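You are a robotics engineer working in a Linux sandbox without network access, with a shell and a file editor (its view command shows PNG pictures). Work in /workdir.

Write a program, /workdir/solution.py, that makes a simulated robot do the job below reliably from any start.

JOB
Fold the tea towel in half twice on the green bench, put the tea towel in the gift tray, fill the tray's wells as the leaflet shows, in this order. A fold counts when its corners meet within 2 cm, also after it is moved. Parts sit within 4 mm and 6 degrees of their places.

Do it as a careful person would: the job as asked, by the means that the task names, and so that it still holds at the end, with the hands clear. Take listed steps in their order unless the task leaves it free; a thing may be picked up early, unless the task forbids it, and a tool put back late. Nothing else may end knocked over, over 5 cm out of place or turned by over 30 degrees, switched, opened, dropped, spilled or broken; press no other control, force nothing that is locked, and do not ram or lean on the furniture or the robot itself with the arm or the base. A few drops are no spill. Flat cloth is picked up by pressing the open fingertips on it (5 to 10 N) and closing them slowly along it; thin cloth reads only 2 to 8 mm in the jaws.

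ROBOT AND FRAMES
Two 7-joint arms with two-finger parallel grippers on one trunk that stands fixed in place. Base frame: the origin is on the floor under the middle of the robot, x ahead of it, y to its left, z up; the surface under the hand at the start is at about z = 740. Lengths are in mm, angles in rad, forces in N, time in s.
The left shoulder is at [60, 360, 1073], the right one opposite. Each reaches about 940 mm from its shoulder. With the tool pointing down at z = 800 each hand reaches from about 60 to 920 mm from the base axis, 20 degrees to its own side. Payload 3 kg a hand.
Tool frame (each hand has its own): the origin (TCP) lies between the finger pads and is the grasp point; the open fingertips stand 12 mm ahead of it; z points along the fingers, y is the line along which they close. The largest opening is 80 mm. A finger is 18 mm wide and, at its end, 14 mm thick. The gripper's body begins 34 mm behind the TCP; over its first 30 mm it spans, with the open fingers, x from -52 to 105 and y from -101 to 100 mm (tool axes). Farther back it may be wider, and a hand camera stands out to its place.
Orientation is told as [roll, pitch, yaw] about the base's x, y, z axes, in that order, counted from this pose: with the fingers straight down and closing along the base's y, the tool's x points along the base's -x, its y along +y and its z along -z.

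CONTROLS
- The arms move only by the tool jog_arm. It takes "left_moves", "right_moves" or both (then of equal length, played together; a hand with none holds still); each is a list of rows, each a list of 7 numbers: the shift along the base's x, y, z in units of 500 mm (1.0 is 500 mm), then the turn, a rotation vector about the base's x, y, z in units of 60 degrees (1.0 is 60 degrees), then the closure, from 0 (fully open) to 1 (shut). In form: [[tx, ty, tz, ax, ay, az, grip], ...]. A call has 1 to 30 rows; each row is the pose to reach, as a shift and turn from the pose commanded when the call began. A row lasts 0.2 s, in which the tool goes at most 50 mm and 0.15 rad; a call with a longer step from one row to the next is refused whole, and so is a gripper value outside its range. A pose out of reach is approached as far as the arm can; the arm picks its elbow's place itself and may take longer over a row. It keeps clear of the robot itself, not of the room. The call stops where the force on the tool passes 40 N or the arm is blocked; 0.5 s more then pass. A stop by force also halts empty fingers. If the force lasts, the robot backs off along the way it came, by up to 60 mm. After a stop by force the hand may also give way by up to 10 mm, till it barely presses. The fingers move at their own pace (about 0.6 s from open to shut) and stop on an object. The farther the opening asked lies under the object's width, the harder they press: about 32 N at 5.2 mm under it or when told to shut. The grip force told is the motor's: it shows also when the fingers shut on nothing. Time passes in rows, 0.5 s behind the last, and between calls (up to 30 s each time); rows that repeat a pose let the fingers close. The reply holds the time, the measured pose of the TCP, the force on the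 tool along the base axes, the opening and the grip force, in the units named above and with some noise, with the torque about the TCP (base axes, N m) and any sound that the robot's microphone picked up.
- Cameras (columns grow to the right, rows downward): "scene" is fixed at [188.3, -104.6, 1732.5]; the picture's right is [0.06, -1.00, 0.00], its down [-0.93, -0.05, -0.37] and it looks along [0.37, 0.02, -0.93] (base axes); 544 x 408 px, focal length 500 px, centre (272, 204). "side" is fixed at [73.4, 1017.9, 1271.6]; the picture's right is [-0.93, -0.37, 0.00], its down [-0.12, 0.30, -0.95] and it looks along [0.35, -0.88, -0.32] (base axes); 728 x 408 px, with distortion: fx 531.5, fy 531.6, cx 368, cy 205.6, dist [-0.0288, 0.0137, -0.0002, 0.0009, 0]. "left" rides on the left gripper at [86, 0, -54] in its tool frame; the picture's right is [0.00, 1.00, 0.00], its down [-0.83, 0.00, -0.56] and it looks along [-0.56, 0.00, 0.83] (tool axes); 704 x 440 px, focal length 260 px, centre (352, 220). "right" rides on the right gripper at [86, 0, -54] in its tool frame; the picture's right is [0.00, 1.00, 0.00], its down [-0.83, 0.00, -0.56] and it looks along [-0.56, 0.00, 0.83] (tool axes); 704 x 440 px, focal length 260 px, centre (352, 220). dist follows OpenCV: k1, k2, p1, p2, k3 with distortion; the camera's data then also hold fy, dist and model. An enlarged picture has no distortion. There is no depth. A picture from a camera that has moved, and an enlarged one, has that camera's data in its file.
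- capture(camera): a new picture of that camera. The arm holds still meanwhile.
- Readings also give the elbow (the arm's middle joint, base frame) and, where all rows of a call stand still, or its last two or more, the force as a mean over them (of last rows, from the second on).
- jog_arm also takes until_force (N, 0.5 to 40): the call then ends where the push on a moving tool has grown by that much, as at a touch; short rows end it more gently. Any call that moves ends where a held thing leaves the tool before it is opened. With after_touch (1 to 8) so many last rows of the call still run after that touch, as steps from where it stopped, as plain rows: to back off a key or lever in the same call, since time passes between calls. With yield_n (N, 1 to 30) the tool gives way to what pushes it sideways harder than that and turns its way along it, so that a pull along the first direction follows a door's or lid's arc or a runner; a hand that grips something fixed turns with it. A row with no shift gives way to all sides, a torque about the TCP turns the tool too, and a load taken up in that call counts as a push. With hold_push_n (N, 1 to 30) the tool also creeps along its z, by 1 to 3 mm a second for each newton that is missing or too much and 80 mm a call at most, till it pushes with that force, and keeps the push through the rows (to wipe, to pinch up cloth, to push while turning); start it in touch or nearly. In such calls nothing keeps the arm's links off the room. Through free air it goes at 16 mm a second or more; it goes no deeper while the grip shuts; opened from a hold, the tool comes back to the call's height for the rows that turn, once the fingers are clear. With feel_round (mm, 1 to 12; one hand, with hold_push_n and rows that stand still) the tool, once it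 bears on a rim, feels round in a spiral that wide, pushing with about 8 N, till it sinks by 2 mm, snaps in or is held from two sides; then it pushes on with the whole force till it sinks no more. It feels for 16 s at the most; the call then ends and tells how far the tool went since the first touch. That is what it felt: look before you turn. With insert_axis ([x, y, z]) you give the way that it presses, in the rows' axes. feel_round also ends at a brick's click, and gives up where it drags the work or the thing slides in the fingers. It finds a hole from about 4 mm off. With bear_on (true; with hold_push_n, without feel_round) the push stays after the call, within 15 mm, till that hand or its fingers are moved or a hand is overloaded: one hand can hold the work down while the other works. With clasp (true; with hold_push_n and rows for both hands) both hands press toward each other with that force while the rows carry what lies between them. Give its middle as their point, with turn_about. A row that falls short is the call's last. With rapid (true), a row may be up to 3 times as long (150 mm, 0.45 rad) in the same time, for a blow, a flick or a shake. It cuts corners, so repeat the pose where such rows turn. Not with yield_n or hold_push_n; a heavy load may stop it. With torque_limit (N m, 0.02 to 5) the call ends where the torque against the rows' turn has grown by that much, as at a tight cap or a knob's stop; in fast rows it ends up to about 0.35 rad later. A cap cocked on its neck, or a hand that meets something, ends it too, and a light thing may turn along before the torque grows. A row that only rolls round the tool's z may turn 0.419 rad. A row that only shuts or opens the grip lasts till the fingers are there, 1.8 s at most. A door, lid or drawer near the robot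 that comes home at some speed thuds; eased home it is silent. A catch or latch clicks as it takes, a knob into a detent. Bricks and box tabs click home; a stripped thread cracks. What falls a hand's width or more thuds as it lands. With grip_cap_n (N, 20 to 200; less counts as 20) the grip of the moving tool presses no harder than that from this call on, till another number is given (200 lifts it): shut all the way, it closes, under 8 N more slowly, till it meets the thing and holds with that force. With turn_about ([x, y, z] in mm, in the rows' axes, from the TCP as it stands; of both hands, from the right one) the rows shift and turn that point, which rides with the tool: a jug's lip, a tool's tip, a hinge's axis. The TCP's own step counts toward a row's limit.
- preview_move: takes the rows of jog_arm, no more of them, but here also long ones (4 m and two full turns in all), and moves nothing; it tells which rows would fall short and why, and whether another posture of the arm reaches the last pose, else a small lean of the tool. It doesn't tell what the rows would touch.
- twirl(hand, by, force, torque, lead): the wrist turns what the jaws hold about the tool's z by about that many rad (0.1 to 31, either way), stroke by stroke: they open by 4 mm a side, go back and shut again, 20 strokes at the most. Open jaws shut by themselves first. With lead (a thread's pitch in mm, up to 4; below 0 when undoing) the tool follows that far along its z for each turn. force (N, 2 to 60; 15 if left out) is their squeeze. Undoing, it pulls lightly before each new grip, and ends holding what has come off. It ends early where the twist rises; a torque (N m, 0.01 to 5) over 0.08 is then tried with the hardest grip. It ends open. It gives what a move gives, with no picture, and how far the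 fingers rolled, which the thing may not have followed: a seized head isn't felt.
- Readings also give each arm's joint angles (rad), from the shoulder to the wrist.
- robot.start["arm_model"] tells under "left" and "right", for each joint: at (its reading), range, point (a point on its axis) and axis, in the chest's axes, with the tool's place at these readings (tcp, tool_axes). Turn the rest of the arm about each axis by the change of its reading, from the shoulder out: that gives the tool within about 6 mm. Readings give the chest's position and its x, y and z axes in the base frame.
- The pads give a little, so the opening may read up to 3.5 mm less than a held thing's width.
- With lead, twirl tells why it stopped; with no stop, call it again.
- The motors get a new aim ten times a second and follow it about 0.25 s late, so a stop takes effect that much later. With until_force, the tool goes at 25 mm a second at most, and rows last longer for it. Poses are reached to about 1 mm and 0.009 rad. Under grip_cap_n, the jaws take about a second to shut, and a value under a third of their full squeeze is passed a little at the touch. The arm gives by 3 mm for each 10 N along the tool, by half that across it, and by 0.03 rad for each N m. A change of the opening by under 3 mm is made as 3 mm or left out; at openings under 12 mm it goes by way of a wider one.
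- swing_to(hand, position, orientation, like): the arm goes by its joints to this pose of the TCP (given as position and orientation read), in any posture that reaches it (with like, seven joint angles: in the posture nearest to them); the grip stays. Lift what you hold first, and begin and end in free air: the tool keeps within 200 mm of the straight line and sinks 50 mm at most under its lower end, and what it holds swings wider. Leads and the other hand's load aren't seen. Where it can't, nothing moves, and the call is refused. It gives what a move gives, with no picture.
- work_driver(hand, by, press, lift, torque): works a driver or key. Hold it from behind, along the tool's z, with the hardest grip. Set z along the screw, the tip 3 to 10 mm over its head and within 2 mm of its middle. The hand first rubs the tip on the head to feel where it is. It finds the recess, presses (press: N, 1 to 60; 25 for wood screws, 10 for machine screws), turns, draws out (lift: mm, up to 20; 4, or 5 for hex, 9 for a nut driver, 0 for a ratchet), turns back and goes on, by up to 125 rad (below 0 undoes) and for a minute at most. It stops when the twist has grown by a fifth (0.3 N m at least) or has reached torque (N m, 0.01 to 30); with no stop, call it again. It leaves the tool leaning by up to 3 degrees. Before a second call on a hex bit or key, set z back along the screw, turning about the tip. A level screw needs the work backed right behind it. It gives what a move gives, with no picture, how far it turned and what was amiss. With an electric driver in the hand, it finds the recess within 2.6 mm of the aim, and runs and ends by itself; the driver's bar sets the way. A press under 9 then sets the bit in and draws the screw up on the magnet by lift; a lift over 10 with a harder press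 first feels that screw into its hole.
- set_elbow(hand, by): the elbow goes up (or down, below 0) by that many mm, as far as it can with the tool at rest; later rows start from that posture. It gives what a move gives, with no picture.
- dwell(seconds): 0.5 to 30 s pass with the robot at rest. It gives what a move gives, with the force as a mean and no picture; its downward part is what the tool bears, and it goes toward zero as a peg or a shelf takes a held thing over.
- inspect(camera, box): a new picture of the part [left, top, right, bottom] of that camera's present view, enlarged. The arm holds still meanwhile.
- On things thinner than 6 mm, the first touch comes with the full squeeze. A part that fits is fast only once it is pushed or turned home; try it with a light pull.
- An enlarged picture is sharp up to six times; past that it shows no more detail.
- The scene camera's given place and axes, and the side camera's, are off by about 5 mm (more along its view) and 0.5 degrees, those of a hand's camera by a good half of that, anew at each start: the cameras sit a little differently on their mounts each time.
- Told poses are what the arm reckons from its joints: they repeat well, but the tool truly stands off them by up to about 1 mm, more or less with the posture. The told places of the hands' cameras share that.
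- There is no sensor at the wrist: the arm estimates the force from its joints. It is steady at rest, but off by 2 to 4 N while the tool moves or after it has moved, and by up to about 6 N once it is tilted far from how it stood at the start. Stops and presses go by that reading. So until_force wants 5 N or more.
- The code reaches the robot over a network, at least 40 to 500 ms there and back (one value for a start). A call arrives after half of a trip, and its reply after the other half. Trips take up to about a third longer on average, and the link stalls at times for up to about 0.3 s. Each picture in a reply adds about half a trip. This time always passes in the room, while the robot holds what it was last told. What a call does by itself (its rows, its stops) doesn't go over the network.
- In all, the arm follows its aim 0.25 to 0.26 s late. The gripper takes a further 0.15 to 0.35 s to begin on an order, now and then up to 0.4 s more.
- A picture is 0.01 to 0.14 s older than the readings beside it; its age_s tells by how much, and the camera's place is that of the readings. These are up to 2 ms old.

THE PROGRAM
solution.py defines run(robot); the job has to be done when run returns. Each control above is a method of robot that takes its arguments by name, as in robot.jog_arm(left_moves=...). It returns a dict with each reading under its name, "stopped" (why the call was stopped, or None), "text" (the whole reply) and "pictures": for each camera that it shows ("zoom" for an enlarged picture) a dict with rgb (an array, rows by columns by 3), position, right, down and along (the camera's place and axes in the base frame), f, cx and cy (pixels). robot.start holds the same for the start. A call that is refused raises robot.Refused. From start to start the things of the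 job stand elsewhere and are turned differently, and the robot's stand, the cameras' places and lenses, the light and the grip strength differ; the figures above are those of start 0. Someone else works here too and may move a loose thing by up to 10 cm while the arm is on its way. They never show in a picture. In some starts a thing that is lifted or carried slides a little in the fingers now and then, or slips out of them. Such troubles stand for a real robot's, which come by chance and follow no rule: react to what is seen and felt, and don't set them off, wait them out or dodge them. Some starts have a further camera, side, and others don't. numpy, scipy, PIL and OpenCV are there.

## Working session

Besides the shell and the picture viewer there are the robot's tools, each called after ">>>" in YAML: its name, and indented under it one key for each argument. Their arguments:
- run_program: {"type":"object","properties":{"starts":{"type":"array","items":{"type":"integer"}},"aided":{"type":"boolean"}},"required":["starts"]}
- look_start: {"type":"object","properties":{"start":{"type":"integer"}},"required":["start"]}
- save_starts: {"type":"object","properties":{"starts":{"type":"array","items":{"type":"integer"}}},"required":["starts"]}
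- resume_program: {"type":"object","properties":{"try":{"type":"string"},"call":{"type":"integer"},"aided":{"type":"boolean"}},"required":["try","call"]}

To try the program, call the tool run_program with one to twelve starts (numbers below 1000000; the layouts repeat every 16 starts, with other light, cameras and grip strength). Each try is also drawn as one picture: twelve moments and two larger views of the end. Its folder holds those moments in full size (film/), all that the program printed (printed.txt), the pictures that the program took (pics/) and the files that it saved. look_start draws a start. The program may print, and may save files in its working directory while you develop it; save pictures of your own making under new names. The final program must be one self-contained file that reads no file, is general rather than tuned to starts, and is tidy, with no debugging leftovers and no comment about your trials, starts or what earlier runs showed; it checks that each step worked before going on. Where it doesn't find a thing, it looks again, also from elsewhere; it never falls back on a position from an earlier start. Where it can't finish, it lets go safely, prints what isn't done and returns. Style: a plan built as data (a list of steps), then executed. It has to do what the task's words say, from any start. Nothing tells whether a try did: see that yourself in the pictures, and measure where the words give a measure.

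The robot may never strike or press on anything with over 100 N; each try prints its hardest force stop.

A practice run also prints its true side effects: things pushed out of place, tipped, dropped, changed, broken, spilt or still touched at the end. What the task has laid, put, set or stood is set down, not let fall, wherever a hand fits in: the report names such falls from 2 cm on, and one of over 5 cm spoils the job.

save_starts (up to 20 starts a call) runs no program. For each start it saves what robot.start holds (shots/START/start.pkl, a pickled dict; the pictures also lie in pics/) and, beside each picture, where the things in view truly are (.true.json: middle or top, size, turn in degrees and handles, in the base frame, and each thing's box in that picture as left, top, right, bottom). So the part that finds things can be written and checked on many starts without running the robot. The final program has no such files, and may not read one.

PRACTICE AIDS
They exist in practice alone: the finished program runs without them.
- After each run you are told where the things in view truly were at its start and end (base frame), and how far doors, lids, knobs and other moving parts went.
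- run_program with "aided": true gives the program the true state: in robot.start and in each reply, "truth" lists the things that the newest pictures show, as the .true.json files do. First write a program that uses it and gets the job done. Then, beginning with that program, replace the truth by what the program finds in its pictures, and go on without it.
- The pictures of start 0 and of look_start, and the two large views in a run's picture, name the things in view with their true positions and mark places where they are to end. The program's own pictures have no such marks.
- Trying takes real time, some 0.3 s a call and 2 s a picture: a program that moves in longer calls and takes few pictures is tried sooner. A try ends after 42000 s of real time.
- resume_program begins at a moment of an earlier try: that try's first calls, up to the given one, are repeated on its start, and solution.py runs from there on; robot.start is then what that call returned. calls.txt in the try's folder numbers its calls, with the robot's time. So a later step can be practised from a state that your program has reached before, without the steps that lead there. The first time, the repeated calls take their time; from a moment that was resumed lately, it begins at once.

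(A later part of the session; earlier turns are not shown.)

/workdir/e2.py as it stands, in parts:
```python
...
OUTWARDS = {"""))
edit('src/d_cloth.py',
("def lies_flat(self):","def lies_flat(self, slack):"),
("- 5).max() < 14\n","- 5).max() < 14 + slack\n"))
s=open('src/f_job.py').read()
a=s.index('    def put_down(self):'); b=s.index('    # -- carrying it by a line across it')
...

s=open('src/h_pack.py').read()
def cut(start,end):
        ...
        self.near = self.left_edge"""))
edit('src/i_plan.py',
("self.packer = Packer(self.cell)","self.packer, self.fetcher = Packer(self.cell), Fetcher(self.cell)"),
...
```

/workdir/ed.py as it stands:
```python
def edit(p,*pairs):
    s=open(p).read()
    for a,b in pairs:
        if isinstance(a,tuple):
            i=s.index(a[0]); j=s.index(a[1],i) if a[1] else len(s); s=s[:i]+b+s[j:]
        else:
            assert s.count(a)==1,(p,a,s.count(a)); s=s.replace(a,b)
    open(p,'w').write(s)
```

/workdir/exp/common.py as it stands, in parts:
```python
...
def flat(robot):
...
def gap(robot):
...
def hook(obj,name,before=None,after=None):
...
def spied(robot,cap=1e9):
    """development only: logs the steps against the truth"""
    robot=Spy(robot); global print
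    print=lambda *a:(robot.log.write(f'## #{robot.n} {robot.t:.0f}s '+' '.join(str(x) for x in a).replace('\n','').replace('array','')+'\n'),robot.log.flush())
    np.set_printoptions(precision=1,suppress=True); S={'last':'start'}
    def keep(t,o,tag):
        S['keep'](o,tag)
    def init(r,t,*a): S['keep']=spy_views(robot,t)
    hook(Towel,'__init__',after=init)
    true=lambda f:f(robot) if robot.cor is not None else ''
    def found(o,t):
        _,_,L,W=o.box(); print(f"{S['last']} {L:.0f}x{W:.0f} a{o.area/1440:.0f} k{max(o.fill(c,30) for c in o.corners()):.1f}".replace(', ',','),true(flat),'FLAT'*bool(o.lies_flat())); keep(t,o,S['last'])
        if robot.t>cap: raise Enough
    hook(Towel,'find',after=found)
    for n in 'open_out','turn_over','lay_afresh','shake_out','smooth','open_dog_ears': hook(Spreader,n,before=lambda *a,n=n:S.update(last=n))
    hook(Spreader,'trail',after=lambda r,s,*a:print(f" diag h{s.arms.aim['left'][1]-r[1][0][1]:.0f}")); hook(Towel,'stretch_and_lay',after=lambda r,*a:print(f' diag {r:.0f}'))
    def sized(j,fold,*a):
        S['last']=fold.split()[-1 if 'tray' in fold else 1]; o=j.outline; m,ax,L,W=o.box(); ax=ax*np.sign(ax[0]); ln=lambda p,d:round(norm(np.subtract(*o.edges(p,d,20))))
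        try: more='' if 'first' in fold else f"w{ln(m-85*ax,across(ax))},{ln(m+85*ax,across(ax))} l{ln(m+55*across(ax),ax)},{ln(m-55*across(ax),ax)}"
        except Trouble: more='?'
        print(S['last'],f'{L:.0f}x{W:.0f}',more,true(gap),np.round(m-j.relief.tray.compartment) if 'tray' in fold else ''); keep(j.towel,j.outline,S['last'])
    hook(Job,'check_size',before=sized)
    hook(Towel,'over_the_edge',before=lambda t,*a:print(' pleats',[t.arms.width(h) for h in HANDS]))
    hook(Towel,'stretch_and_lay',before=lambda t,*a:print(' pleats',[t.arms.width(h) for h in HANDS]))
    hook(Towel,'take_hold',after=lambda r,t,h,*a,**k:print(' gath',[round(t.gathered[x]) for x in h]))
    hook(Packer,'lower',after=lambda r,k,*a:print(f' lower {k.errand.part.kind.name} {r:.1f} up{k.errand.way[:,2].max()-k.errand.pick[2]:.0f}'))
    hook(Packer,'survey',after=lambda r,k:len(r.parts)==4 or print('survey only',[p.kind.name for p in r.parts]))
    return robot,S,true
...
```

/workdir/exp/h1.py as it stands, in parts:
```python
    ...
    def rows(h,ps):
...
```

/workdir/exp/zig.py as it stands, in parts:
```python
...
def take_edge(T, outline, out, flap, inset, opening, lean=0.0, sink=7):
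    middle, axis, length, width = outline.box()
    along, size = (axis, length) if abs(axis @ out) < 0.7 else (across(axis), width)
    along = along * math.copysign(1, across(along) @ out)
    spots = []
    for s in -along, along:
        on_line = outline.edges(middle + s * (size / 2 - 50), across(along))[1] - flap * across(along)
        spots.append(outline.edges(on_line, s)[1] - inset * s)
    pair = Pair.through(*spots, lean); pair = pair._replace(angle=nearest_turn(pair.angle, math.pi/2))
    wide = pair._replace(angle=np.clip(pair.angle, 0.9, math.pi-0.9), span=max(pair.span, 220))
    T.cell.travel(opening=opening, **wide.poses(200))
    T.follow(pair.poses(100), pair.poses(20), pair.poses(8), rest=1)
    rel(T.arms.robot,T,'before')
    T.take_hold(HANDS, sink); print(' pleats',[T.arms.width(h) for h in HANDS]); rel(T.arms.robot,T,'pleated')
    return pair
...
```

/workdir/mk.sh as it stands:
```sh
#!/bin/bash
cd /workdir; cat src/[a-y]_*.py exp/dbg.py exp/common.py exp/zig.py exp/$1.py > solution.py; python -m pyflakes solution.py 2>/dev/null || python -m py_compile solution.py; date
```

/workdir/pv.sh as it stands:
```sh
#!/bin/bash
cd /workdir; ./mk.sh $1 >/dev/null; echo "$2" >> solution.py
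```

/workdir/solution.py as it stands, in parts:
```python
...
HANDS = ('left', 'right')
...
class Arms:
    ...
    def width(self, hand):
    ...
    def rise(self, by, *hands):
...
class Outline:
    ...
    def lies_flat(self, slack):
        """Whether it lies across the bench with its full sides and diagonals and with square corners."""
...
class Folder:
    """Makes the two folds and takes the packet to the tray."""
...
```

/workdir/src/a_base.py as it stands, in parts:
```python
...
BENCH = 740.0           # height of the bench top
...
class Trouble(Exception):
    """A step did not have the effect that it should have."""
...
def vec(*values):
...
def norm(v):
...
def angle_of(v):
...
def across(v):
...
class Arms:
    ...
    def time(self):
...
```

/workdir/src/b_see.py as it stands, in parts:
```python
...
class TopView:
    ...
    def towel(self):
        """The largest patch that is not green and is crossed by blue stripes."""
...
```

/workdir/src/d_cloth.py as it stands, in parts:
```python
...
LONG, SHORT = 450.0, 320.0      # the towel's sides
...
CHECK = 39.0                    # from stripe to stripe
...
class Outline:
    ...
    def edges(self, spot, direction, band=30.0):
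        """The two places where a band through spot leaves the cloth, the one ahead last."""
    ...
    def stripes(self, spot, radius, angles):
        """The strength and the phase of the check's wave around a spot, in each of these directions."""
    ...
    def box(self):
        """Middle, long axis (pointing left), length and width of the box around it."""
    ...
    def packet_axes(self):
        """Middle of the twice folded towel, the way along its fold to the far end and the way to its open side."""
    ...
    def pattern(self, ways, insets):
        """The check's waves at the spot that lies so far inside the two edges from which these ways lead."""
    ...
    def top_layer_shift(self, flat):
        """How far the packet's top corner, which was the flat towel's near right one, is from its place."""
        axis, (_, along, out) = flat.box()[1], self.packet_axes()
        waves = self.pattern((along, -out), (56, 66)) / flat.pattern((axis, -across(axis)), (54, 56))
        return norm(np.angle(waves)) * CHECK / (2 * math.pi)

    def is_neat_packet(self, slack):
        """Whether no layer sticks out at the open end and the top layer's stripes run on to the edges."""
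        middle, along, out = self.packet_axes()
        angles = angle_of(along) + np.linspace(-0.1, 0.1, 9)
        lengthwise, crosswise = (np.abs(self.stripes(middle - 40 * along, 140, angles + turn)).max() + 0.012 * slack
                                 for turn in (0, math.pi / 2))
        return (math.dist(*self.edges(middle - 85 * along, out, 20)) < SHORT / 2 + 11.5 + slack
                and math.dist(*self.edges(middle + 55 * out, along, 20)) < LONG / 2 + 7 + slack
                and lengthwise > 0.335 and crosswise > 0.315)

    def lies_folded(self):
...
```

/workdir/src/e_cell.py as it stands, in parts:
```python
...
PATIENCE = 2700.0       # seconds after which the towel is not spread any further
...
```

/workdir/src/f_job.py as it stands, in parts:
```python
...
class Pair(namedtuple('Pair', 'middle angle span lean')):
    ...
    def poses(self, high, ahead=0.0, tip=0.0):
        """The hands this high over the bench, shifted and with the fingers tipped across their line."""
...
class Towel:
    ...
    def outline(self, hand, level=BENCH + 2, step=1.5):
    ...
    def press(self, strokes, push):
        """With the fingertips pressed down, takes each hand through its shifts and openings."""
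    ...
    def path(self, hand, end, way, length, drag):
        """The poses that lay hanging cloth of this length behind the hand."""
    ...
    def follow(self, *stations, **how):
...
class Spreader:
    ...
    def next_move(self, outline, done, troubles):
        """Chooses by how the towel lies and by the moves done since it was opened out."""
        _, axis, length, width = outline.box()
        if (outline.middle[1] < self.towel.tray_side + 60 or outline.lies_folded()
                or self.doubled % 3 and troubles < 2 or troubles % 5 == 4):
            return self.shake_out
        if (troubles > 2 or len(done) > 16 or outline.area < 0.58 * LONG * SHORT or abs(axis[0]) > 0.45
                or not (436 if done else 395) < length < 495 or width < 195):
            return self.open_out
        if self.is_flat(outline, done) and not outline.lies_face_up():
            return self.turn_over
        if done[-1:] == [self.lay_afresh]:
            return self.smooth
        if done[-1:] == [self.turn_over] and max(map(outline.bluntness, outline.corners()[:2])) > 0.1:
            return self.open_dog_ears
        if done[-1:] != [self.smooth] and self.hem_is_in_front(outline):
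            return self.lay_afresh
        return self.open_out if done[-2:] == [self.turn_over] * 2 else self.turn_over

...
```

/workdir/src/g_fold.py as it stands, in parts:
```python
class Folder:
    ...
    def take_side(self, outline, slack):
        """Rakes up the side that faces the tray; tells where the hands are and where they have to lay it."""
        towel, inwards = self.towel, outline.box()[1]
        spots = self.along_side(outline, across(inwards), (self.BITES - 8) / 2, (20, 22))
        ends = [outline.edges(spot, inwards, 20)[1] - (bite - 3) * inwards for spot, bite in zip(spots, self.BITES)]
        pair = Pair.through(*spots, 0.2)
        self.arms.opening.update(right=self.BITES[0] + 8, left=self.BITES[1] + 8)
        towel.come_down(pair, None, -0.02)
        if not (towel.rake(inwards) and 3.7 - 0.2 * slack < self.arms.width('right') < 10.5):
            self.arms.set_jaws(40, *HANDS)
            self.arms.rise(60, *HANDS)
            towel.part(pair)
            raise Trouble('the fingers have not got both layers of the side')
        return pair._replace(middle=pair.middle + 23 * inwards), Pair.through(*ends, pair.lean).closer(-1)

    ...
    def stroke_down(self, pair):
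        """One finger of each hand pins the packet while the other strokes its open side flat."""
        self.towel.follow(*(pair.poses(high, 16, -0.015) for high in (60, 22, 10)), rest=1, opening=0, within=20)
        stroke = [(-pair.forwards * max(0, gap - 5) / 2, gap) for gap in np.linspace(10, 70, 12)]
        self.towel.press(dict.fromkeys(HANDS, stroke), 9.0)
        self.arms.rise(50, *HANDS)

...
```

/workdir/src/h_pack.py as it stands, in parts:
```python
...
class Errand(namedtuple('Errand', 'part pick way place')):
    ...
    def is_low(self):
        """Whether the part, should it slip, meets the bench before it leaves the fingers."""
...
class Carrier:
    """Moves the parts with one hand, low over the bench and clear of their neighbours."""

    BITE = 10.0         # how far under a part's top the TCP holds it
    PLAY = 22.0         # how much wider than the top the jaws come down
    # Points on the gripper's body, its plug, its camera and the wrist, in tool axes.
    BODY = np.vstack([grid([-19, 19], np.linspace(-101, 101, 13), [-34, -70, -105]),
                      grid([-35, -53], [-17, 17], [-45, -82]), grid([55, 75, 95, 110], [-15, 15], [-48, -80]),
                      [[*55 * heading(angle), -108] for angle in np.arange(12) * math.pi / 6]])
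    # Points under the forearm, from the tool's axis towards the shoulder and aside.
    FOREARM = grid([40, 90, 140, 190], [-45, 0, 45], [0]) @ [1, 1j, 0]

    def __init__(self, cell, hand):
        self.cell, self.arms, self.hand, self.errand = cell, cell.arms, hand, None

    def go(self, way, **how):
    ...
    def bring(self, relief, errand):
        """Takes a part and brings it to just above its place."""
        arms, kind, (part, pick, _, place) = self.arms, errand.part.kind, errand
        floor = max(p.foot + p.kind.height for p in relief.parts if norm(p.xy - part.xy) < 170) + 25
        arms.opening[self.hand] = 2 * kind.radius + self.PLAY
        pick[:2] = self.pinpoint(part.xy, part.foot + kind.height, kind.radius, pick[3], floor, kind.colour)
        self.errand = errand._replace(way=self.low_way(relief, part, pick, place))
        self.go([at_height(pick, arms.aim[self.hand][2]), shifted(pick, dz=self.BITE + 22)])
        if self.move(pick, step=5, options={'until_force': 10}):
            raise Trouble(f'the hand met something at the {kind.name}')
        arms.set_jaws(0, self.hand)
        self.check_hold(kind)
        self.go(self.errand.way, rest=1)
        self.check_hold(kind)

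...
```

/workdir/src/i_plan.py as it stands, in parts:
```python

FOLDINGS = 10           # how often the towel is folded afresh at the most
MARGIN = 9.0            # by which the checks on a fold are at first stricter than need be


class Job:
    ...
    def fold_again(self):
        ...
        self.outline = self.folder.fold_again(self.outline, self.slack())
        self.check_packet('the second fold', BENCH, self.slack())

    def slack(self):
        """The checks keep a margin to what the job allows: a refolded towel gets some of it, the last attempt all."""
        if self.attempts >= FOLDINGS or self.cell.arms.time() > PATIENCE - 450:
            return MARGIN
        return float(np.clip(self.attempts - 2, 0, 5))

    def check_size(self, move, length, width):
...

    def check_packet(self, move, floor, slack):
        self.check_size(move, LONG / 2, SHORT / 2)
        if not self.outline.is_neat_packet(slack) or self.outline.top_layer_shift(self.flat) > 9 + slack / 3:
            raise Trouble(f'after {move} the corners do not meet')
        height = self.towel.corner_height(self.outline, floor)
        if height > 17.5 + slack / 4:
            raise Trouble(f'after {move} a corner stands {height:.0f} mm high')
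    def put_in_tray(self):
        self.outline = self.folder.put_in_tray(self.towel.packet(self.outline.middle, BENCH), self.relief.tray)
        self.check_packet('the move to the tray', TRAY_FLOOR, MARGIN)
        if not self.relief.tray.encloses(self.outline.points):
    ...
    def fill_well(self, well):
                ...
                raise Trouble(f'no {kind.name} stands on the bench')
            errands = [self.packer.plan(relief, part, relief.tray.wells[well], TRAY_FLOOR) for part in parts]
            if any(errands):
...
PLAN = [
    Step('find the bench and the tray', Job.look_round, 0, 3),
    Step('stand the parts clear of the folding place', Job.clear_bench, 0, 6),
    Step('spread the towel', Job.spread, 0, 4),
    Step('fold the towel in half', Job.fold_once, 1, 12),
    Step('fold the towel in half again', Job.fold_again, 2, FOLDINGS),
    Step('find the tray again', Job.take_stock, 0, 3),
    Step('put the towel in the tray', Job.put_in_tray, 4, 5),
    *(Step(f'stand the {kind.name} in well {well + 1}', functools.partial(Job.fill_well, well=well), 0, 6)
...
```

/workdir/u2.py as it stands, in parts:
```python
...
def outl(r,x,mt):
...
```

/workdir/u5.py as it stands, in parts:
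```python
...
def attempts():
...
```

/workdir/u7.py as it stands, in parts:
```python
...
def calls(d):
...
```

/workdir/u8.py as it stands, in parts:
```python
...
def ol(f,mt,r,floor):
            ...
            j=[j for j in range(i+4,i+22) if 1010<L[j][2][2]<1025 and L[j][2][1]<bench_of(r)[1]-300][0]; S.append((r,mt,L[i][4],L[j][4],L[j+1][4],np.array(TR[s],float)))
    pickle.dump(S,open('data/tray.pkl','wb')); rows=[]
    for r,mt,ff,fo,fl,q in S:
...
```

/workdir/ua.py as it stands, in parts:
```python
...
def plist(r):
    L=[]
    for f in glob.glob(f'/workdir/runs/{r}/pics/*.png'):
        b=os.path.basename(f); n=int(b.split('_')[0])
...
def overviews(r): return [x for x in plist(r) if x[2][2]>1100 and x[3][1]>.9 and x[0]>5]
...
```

```bash
cd /workdir; cat > /tmp/e.py <<'E'
import sys; sys.path.insert(0,'/workdir')
from ed import edit
edit('src/g_fold.py',
("""        ends = [outline.edges(spot, inwards, 20)[1] - (bite - 3) * inwards for spot, bite in zip(spots, self.BITES)]
""","""        ends = [outline.edges(spot, inwards, 20)[1] - (bite - 6) * inwards + 1.5 * across(inwards)
                for spot, bite in zip(spots, self.BITES)]
"""),
("pair.poses(high, 16, -0.015)","pair.poses(high, 16, -0.033)"))
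edit('src/d_cloth.py',
("""        waves = self.pattern((along, -out), (56, 66)) / flat.pattern((axis, -across(axis)), (54, 56))
        return norm(np.angle(waves)) * CHECK / (2 * math.pi)

    def is_neat_packet(self, slack):
        \"\"\"Whether no layer sticks out at the open end and the top layer's stripes run on to the edges.\"\"\"
        middle, along, out = self.packet_axes()
        angles = angle_of(along) + np.linspace(-0.1, 0.1, 9)
        lengthwise, crosswise = (np.abs(self.stripes(middle - 40 * along, 140, angles + turn)).max() + 0.012 * slack
                                 for turn in (0, math.pi / 2))
        return (math.dist(*self.edges(middle - 85 * along, out, 20)) < SHORT / 2 + 11.5 + slack
                and math.dist(*self.edges(middle + 55 * out, along, 20)) < LONG / 2 + 7 + slack
                and lengthwise > 0.335 and crosswise > 0.315)
""","""        waves = self.pattern((along, -out), (54, 64.5)) / flat.pattern((axis, -across(axis)), (54, 56))
        return np.angle(waves) * CHECK / (2 * math.pi)

    def is_neat_packet(self, flat, slack):
        \"\"\"Whether, at the open corner, the packet is not rumpled and no layer sticks out or falls short.\"\"\"
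        middle, along, out = self.packet_axes()
        wider = math.dist(*self.edges(middle - 85 * along, out, 20)) - SHORT / 2
        longer = math.dist(*self.edges(middle + 55 * out, along, 20)) - LONG / 2
        return (-3 * slack < wider < 15.7 + slack and longer < 14.5 + slack
                and all(np.abs(self.top_layer_shift(flat)) < vec(6.7, 10) + slack))

    def evenness(self):
        \"\"\"How well the stripes of the packet's top layer run on to its edges.\"\"\"
        middle, along, _ = self.packet_axes()
        angles = angle_of(along) + np.linspace(-0.1, 0.1, 9)
        return min(np.abs(self.stripes(middle - 40 * along, 140, angles + turn)).max() for turn in (0, math.pi / 2))
"""),
("""was the flat towel's near right one, is from its place.""","""was the flat towel's near right one, is off its place both ways."""))
edit('src/i_plan.py',
("""FOLDINGS = 10           # how often the towel is folded afresh at the most
MARGIN = 9.0            # by which the checks on a fold are at first stricter than need be
""","""FOLDINGS = 12           # how often the towel is folded afresh at the most
MARGIN = 6.0            # by which the checks on the packet are stricter than need be
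"""),
("""self.check_packet('the second fold', BENCH, self.slack())""","""self.check_packet('the second fold', BENCH, 0.285)"""),
("""        \"\"\"The checks keep a margin to what the job allows: a refolded towel gets some of it, the last attempt all.\"\"\"
        if self.attempts >= FOLDINGS or self.cell.arms.time() > PATIENCE - 450:
            return MARGIN
        return float(np.clip(self.attempts - 2, 0, 5))
""","""        \"\"\"The checks keep a margin to what the job allows, except at the last attempt.\"\"\"
        return MARGIN if self.attempts >= FOLDINGS or self.cell.arms.time() > PATIENCE - 450 else 0.0
"""),
("""    def check_packet(self, move, floor, slack):
        self.check_size(move, LONG / 2, SHORT / 2)
        if not self.outline.is_neat_packet(slack) or self.outline.top_layer_shift(self.flat) > 9 + slack / 3:
""","""    def check_packet(self, move, floor, evenness):
        slack = self.slack()
        self.check_size(move, LONG / 2, SHORT / 2)
        if self.outline.evenness() < evenness - 0.012 * slack:
            raise Trouble(f'after {move} the top layer is creased')
        if not self.outline.is_neat_packet(self.flat, slack):
"""),
("17.5 + slack / 4","17.5 + slack / 2"),
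("TRAY_FLOOR, MARGIN)","TRAY_FLOOR, 0.21)"),
("Job.put_in_tray, 4, 5)","Job.put_in_tray, 4, FOLDINGS)"),
("Job.fold_once, 1, 12)","Job.fold_once, 1, FOLDINGS)"))
edit('src/h_pack.py',
("        self.go(self.errand.way, rest=1)\n","        self.go(self.errand.way, step=self.GENTLY if self.errand.is_low() else 45, rest=1)\n"),
("""    PLAY = 22.0         # how much wider than the top the jaws come down
""","""    PLAY = 22.0         # how much wider than the top the jaws come down
    GENTLY = 14.0       # the step from row to row at which a part that meets the bench stays on its foot
"""))
edit('src/f_job.py',
("""        _, axis, length, width = outline.box()
        if (outline.middle[1] < self.towel.tray_side""","""        middle, axis, length, width = outline.box()
        if (outline.middle[1] < self.towel.tray_side"""),
("""                or not (436 if done else 395) < length < 495 or width < 195):
""","""                or not (436 if done else 395) < length < 495 or width < 195
                or len(done) > 5 and math.dist(*outline.edges(middle, axis)) < LONG - 22):
"""))
E
python3 /tmp/e.py; cat > u10.py <<'E'
from u8 import *
S=pickle.load(open('data/tray.pkl','rb')); rows=[]
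if 'tray' in sys.argv:
  for r,mt,ff,fo,fl,q in S:
    try: o=ol(fo,mt,r,744)
    except Trouble: continue
    f=outl(r,(0,0,0,0,ff),mt); g=max(norm(a-b) for a in q for b in q)
    rows.append((g,f"{g:.0f}:{'+' if o.is_neat_packet(f,0) else 'X'}{o.evenness():.2f}"))
  print(' '.join(a[1] for a in sorted(rows)))
  for r,s,mt,L,i,k,l in sorted(attempts(),key=lambda a:a[-1]):
    if l!='R': f=outl(r,L[i],mt); o=ol(L[i+2][4],mt,r,740); print(f"{s}.{k}{l}:{'+' if o.is_neat_packet(f,0) else 'X'}{o.evenness():.2f}",o.top_layer_shift(f).round().astype(int),end=' ')
else:
  for r in '169_start229','169_start227','169_start230':
    mt=[d[1] for d in D if d[0]==r][0]; print('\n',r)
    for x in overviews(r):
        try:
            o=outl(r,x,mt); m,ax,ln,w=o.box()
            if 436<ln<495 and w>195 and o.area>.58*LONG*SHORT and x[1]=='r': print(f'{x[0]}:{math.dist(*o.edges(m,ax)):.0f}',end=' ')
        except Trouble: pass
E
(python3 u10.py tray > /tmp/a.txt & python3 u10.py > /tmp/b.txt; wait); cat /tmp/a.txt /tmp/b.txt
```

```text
6:+0.36 7:+0.33 8:+0.34 10:X0.24 11:+0.36 11:+0.35 12:+0.31 12:+0.32 13:+0.31 14:+0.34 14:+0.32 15:+0.33 15:+0.32 15:+0.34 16:+0.31 16:X0.26 16:+0.33 16:+0.35 17:+0.36 17:X0.26 17:X0.30 17:X0.29 18:+0.29 19:+0.35 20:+0.33 22:X0.27 23:X0.28 24:X0.27 25:X0.26 25:X0.32 25:X0.31 41:X0.30 53:X0.28 68:X0.16
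208.3C:+0.35 [1 7] 208.4C:+0.22 [ 0 -2] 208.6C:X0.32 [3 6] 210.0C:+0.33 [-1  5] 212.0C:+0.29 [ 5 10] 212.1C:X0.33 [-2  6] 219.0C:+0.38 [0 0] 219.1C:+0.36 [-6  4] 221.0C:+0.35 [1 6] 223.0C:X0.35 [0 6] 227.0C:+0.35 [-1  3] 227.1C:+0.38 [4 3] 227.2C:X0.34 [-2 10] 228.2C:X0.21 [-8 -5] 229.0C:+0.31 [-2  4] 230.1C:+0.36 [2 4] 208.7H:+0.37 [-1 -1] 230.3H:+0.36 [ 1 -2] 208.5S:X0.16 [13 -3] 226.0S:X0.35 [17  0] 208.0T:+0.36 [4 0] 217.1T:+0.34 [ 5 -4] 208.8ok:+0.35 [-2  1] 209.0ok:+0.34 [-3  5] 211.1ok:+0.35 [-1  3] 214.0ok:+0.36 [-1 -5] 215.2ok:+0.35 [-2 -3] 216.0ok:+0.35 [-1  0] 218.0ok:+0.36 [-1  1] 213.0ok:+0.32 [-1  5] 220.0ok:+0.36 [1 6] 221.1ok:+0.32 [3 4] 222.0ok:+0.36 [ 1 -1] 223.1ok:+0.35 [2 3] 225.0ok:+0.37 [-2  2] 227.3ok:+0.33 [-1  7] 217.2ok23:+0.32 [-2  7] 224.1ok25:+0.37 [ 0 -2] 
 169_start229
321:441 333:448 339:451 353:452 365:451 372:453 500:414 506:418 517:418 531:417 542:421 559:420 566:424 585:420 598:416 611:417 617:418 628:420 643:418 654:421 666:420 673:420 692:423 706:420 718:420 724:420 735:420 749:419 876:390 1052:424 1064:449 1071:453 1084:453 1088:453 1092:452 1096:453 
 169_start227
307:440 320:454 327:457 338:457 353:456 363:456 383:456 508:415 521:451 527:455 635:407 648:430 654:450 668:455 681:455 687:456 816:434 828:452 834:452 
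 169_start230
219:408 232:410 375:424 387:450 393:458 616:444 627:452 634:455 749:415 761:449 768:456 781:456 794:453 801:455 929:426 942:451 948:458 962:456 976:456 982:457 1107:437 1111:438 1115:437 1119:438 
```

```bash
cd /workdir; cat > /tmp/e.py <<'E'
import sys; sys.path.insert(0,'/workdir')
from ed import edit
edit('src/i_plan.py',(", BENCH, 0.285)",", BENCH)"),("TRAY_FLOOR, 0.21)","TRAY_FLOOR)"),("move, floor, evenness):","move, floor):"),("< evenness - 0.012","< 0.27 - 0.012"))
edit('src/f_job.py',("len(done) > 5 and math.dist(*outline.edges(middle, axis)) < LONG - 22","len(done) > 4 and math.dist(*outline.edges(middle, axis)) < LONG - 18"))
edit('exp/common.py',("o.lies_flat()","o.lies_flat(0)"),("hook(Packer,'lower'","hook(Carrier,'lower'"))
E
python3 /tmp/e.py; cat > exp/w2.py <<'E'
real_run=run
def run(robot):
    robot,S,true=spied(robot,PAR.get('cap',1300))
    def stroke_down(self,pair):
        tip=PAR['tips'][np.random.default_rng(robot.n).integers(len(PAR['tips']))]; print(' >tip',tip)
        self.towel.follow(*(pair.poses(high, 16, tip) for high in (60, 22, 10)), rest=1, opening=0, within=20)
        stroke = [(-pair.forwards * max(0, gap - 5) / 2, gap) for gap in np.linspace(10, 70, 12)]
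        self.towel.press(dict.fromkeys(HANDS, stroke), 9.0)
        self.arms.rise(50, *HANDS)
    Folder.stroke_down=stroke_down
    hook(Towel,'rake',after=lambda r,t,h,*a:print(' rake',[t.arms.width(h) for h in HANDS],round(t.cell.near)))
    hook(Towel,'corner_height',after=lambda r,*a:print(f' >height {r:.1f}'))
    def layers(tag):
        q=robot.cor[S['order']]; d=(q-q[0])[:,:2]; f=lambda v:','.join(f'{x:.0f}' for x in v); print(f" >{tag} y{f(d[1:,1])} x{f(d[1:,0])} z{f(q[:,2]-740)} {gap(robot)[:6]}")
    def first(*a): q=robot.cor; i=np.argsort(q[:,1]); R,L=sorted(i[:2],key=lambda k:-q[k,2]),sorted(i[2:],key=lambda k:q[k,2]); S['order']=L+R
    def seen(j,*a):
        o=j.outline
        with contextlib.suppress(Trouble):
            m,al,out=o.packet_axes(); sh=o.top_layer_shift(j.flat)
            print(f" >rot{math.degrees(angle_of(al)):.0f} w{math.dist(*o.edges(m-85*al,out,20)):.0f} l{math.dist(*o.edges(m+55*out,al,20)):.0f} sh{sh[0]:.0f},{sh[1]:.0f} e{100*o.evenness():.0f}")
    hook(Job,'check_packet',before=seen,after=lambda *a:print(' >PASS'))
    hook(Folder,'fold_again',before=first,after=lambda *a:layers('fold'))
    hook(Folder,'stroke_down',before=lambda *a:layers('laid'))
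    hook(Folder,'put_in_tray',after=lambda *a:layers('tray'))
    def again(r): raise Trouble('again')
    act=PLAN[6].action
    PLAN[6]=PLAN[6]._replace(action=lambda j:again(act(j)))
    try: real_run(robot)
    except Enough: print('enough')
    except Exception: print('CRASH',traceback.format_exc()[-600:])
    raise RuntimeError('end of test')
E
./pv.sh w2 "PAR=dict(cap=1400,tips=[-.028,-.045])"; python3 -m py_compile solution.py; cat mock.py | head -30 | cut -c1-200; python3 - <<'E'
from ua import *
for d in sorted(glob.glob('runs/16[79]_*'),key=lambda d:int(d[-3:])%16):
    r=os.path.basename(d); L=plist(r); T=[float(l.split()[1]) for l in open(d+'/calls.txt') if 'capture' in l]
    k=[i for i,x in enumerate(L) if i>3 and x[1]=='l'][0]; print(int(r[-3:])%16,r[-3:],round(T[k]),end=' | ')
E
```

```text
# offline smoke test: kinematic robot, flat painted towel that cycles through shapes
import sys,pickle,os,runpy,numpy as np,cv2,math
from scipy.spatial.transform import Rotation as Rot
R0=np.diag([-1.,1.,-1.])
class Refused(Exception): pass
class Mock:
    Refused=Refused
    def __init__(s,shapes):
        s.start=pickle.load(open('/workdir/shots/0/start.pkl','rb')); s.t=0; s.shapes=shapes; s.k=0
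        s.p={h:np.array(s.start[h+'_position'],float) for h in('left','right')}; s.R={h:R0.copy() for h in s.p}; s.w={h:80. for h in s.p}; s.hold={h:False for h in s.p}
        s.start['truth']=s.truth()
    def truth(s): return [dict(name='tea towel',own_corners=[[0,0,741]]*4,lies_open=.3,top_z=900)]+[t for t in __import__('json').load(open('/workdir/shots/0/pics/000_scene.true.json'))['things'] if t
    def reply(s,stopped=None):
        d=dict(time=s.t,stopped=stopped,text='',pictures={},truth=s.truth())
        for h in s.p: d.update({h+'_position':s.p[h].tolist(),h+'_orientation':Rot.from_matrix(s.R[h]@R0).as_euler('xyz').tolist(),h+'_width':s.w[h],h+'_ft_force':[0,0,0],h+'_torque':[0,0,0],h+'_finge
        return d
    def dwell(s,seconds): return s.reply()
    def jog_arm(s,left_moves=None,right_moves=None,**k):
        if left_moves and right_moves: assert len(left_moves)==len(right_moves)
        for h,m in(('left',left_moves),('right',right_moves)):
            if not m: continue
            assert 1<=len(m)<=30; m=np.array(m); lim=3 if k.get('rapid') else 1
            d=np.diff(np.vstack([np.zeros(3),m[:,:3]]),axis=0)*500; assert np.linalg.norm(d,axis=1).max()<=50.01*lim,d
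            r=[Rot.identity()]+[Rot.from_rotvec(x*math.pi/3) for x in m[:,3:6]]
            assert max((b*a.inv()).magnitude() for a,b in zip(r,r[1:]))<=0.1501*lim
            s.p[h]=s.p[h]+m[-1,:3]*500; s.R[h]=r[-1].as_matrix()@s.R[h]; w=80*(1-m[-1,6])
            if 'hold_push_n' in k: s.p[h][2]=754
            if s.hold[h] and w>20 and h=='left': s.k+=1
            s.hold[h]=w<3; s.w[h]=max(w,3.0); n=len(m)
        s.t+=0.2*n+.5; return s.reply('touch' if 'until_force' in k else None)
0 208 276 | 0 224 247 | 1 225 231 | 1 209 231 | 2 210 295 | 2 226 481 | 3 227 302 | 3 211 286 | 4 212 219 | 4 228 191 | 5 213 293 | Traceback (most recent call last):
  File "<stdin>", line 4, in <module>
IndexError: list index out of range
```

```bash
cd /workdir; python3 - <<'E'
from ua import *
for d in sorted(glob.glob('runs/16[79]_*'),key=lambda d:int(d[-3:])%16):
    r=os.path.basename(d); L=plist(r); T=[float(l.split()[1]) for l in open(d+'/calls.txt') if 'capture' in l]
    k=[i for i,x in enumerate(L) if i>3 and x[1]=='l']
    if k and int(r[-3:])%16>4: print(int(r[-3:])%16,r[-3:],round(T[k[0]]),end=' | ')
E
tail -12 mock.py | cut -c1-220; grep -n "def __init__\|def call\|def __getattr__" -A0 exp/dbg.py
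```

```text
5 213 293 | 5 229 299 | 6 230 280 | 6 214 314 | 7 215 262 | 8 216 217 | 9 217 279 | 10 218 304 | 11 219 275 | 12 220 283 | 13 221 300 | 14 222 318 | 15 223 269 |     def capture(s,camera):
        if camera not in s.p: return dict(pictures={camera:s.start['pictures']['scene']},text='',stopped=None)
        R=s.R[camera]; pos=s.p[camera]+R@[86,0,-54]; ax=[R@v for v in([0,1,0],[-.8253,0,-.5646],[-.5646,0,.8253])]
        v,u=np.indices((440,704)); ray=((u-352)/260)[...,None]*ax[0]+((v-220)/260)[...,None]*ax[1]+ax[2]
        P=pos+ray*((742-pos[2])/np.minimum(ray[...,2:],-1e-3)); x,y=P[...,0],P[...,1]
        im=np.full((440,704,3),120,np.uint8); im[(x>330)&(x<1060)&(abs(y+50)<640)]=(90,115,92)
        cx,cy,a,b,ang=s.shapes[min(s.k,len(s.shapes)-1)]; X=(x-cx)*math.cos(ang)+(y-cy)*math.sin(ang); Y=-(x-cx)*math.sin(ang)+(y-cy)*math.cos(ang)
        m=(abs(X)<a/2)&(abs(Y)<b/2); im[m]=(130,125,118); im[m&((X%40<10)|(Y%40<10))]=(70,80,120)
        return dict(pictures={camera:dict(rgb=im,position=pos,right=ax[0],down=ax[1],along=ax[2],f=260,cx=352,cy=220)},text='',stopped=None)
shapes=eval(sys.argv[1]) if len(sys.argv)>1 else [(500,200,180,300,.3),(500,300,200,400,.4),(500,300,120,350,.1),(510,330,250,450,0),(510,330,320,450,0)]
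os.makedirs('/tmp/mk',exist_ok=True); os.chdir('/tmp/mk'); r=Mock(shapes)
runpy.run_path('/workdir/solution.py')['run'](r); print('mock ok',r.t)
5:    def __init__(s,robot):
--
23:    def __getattr__(s,name):
24:        def call(**k):
```

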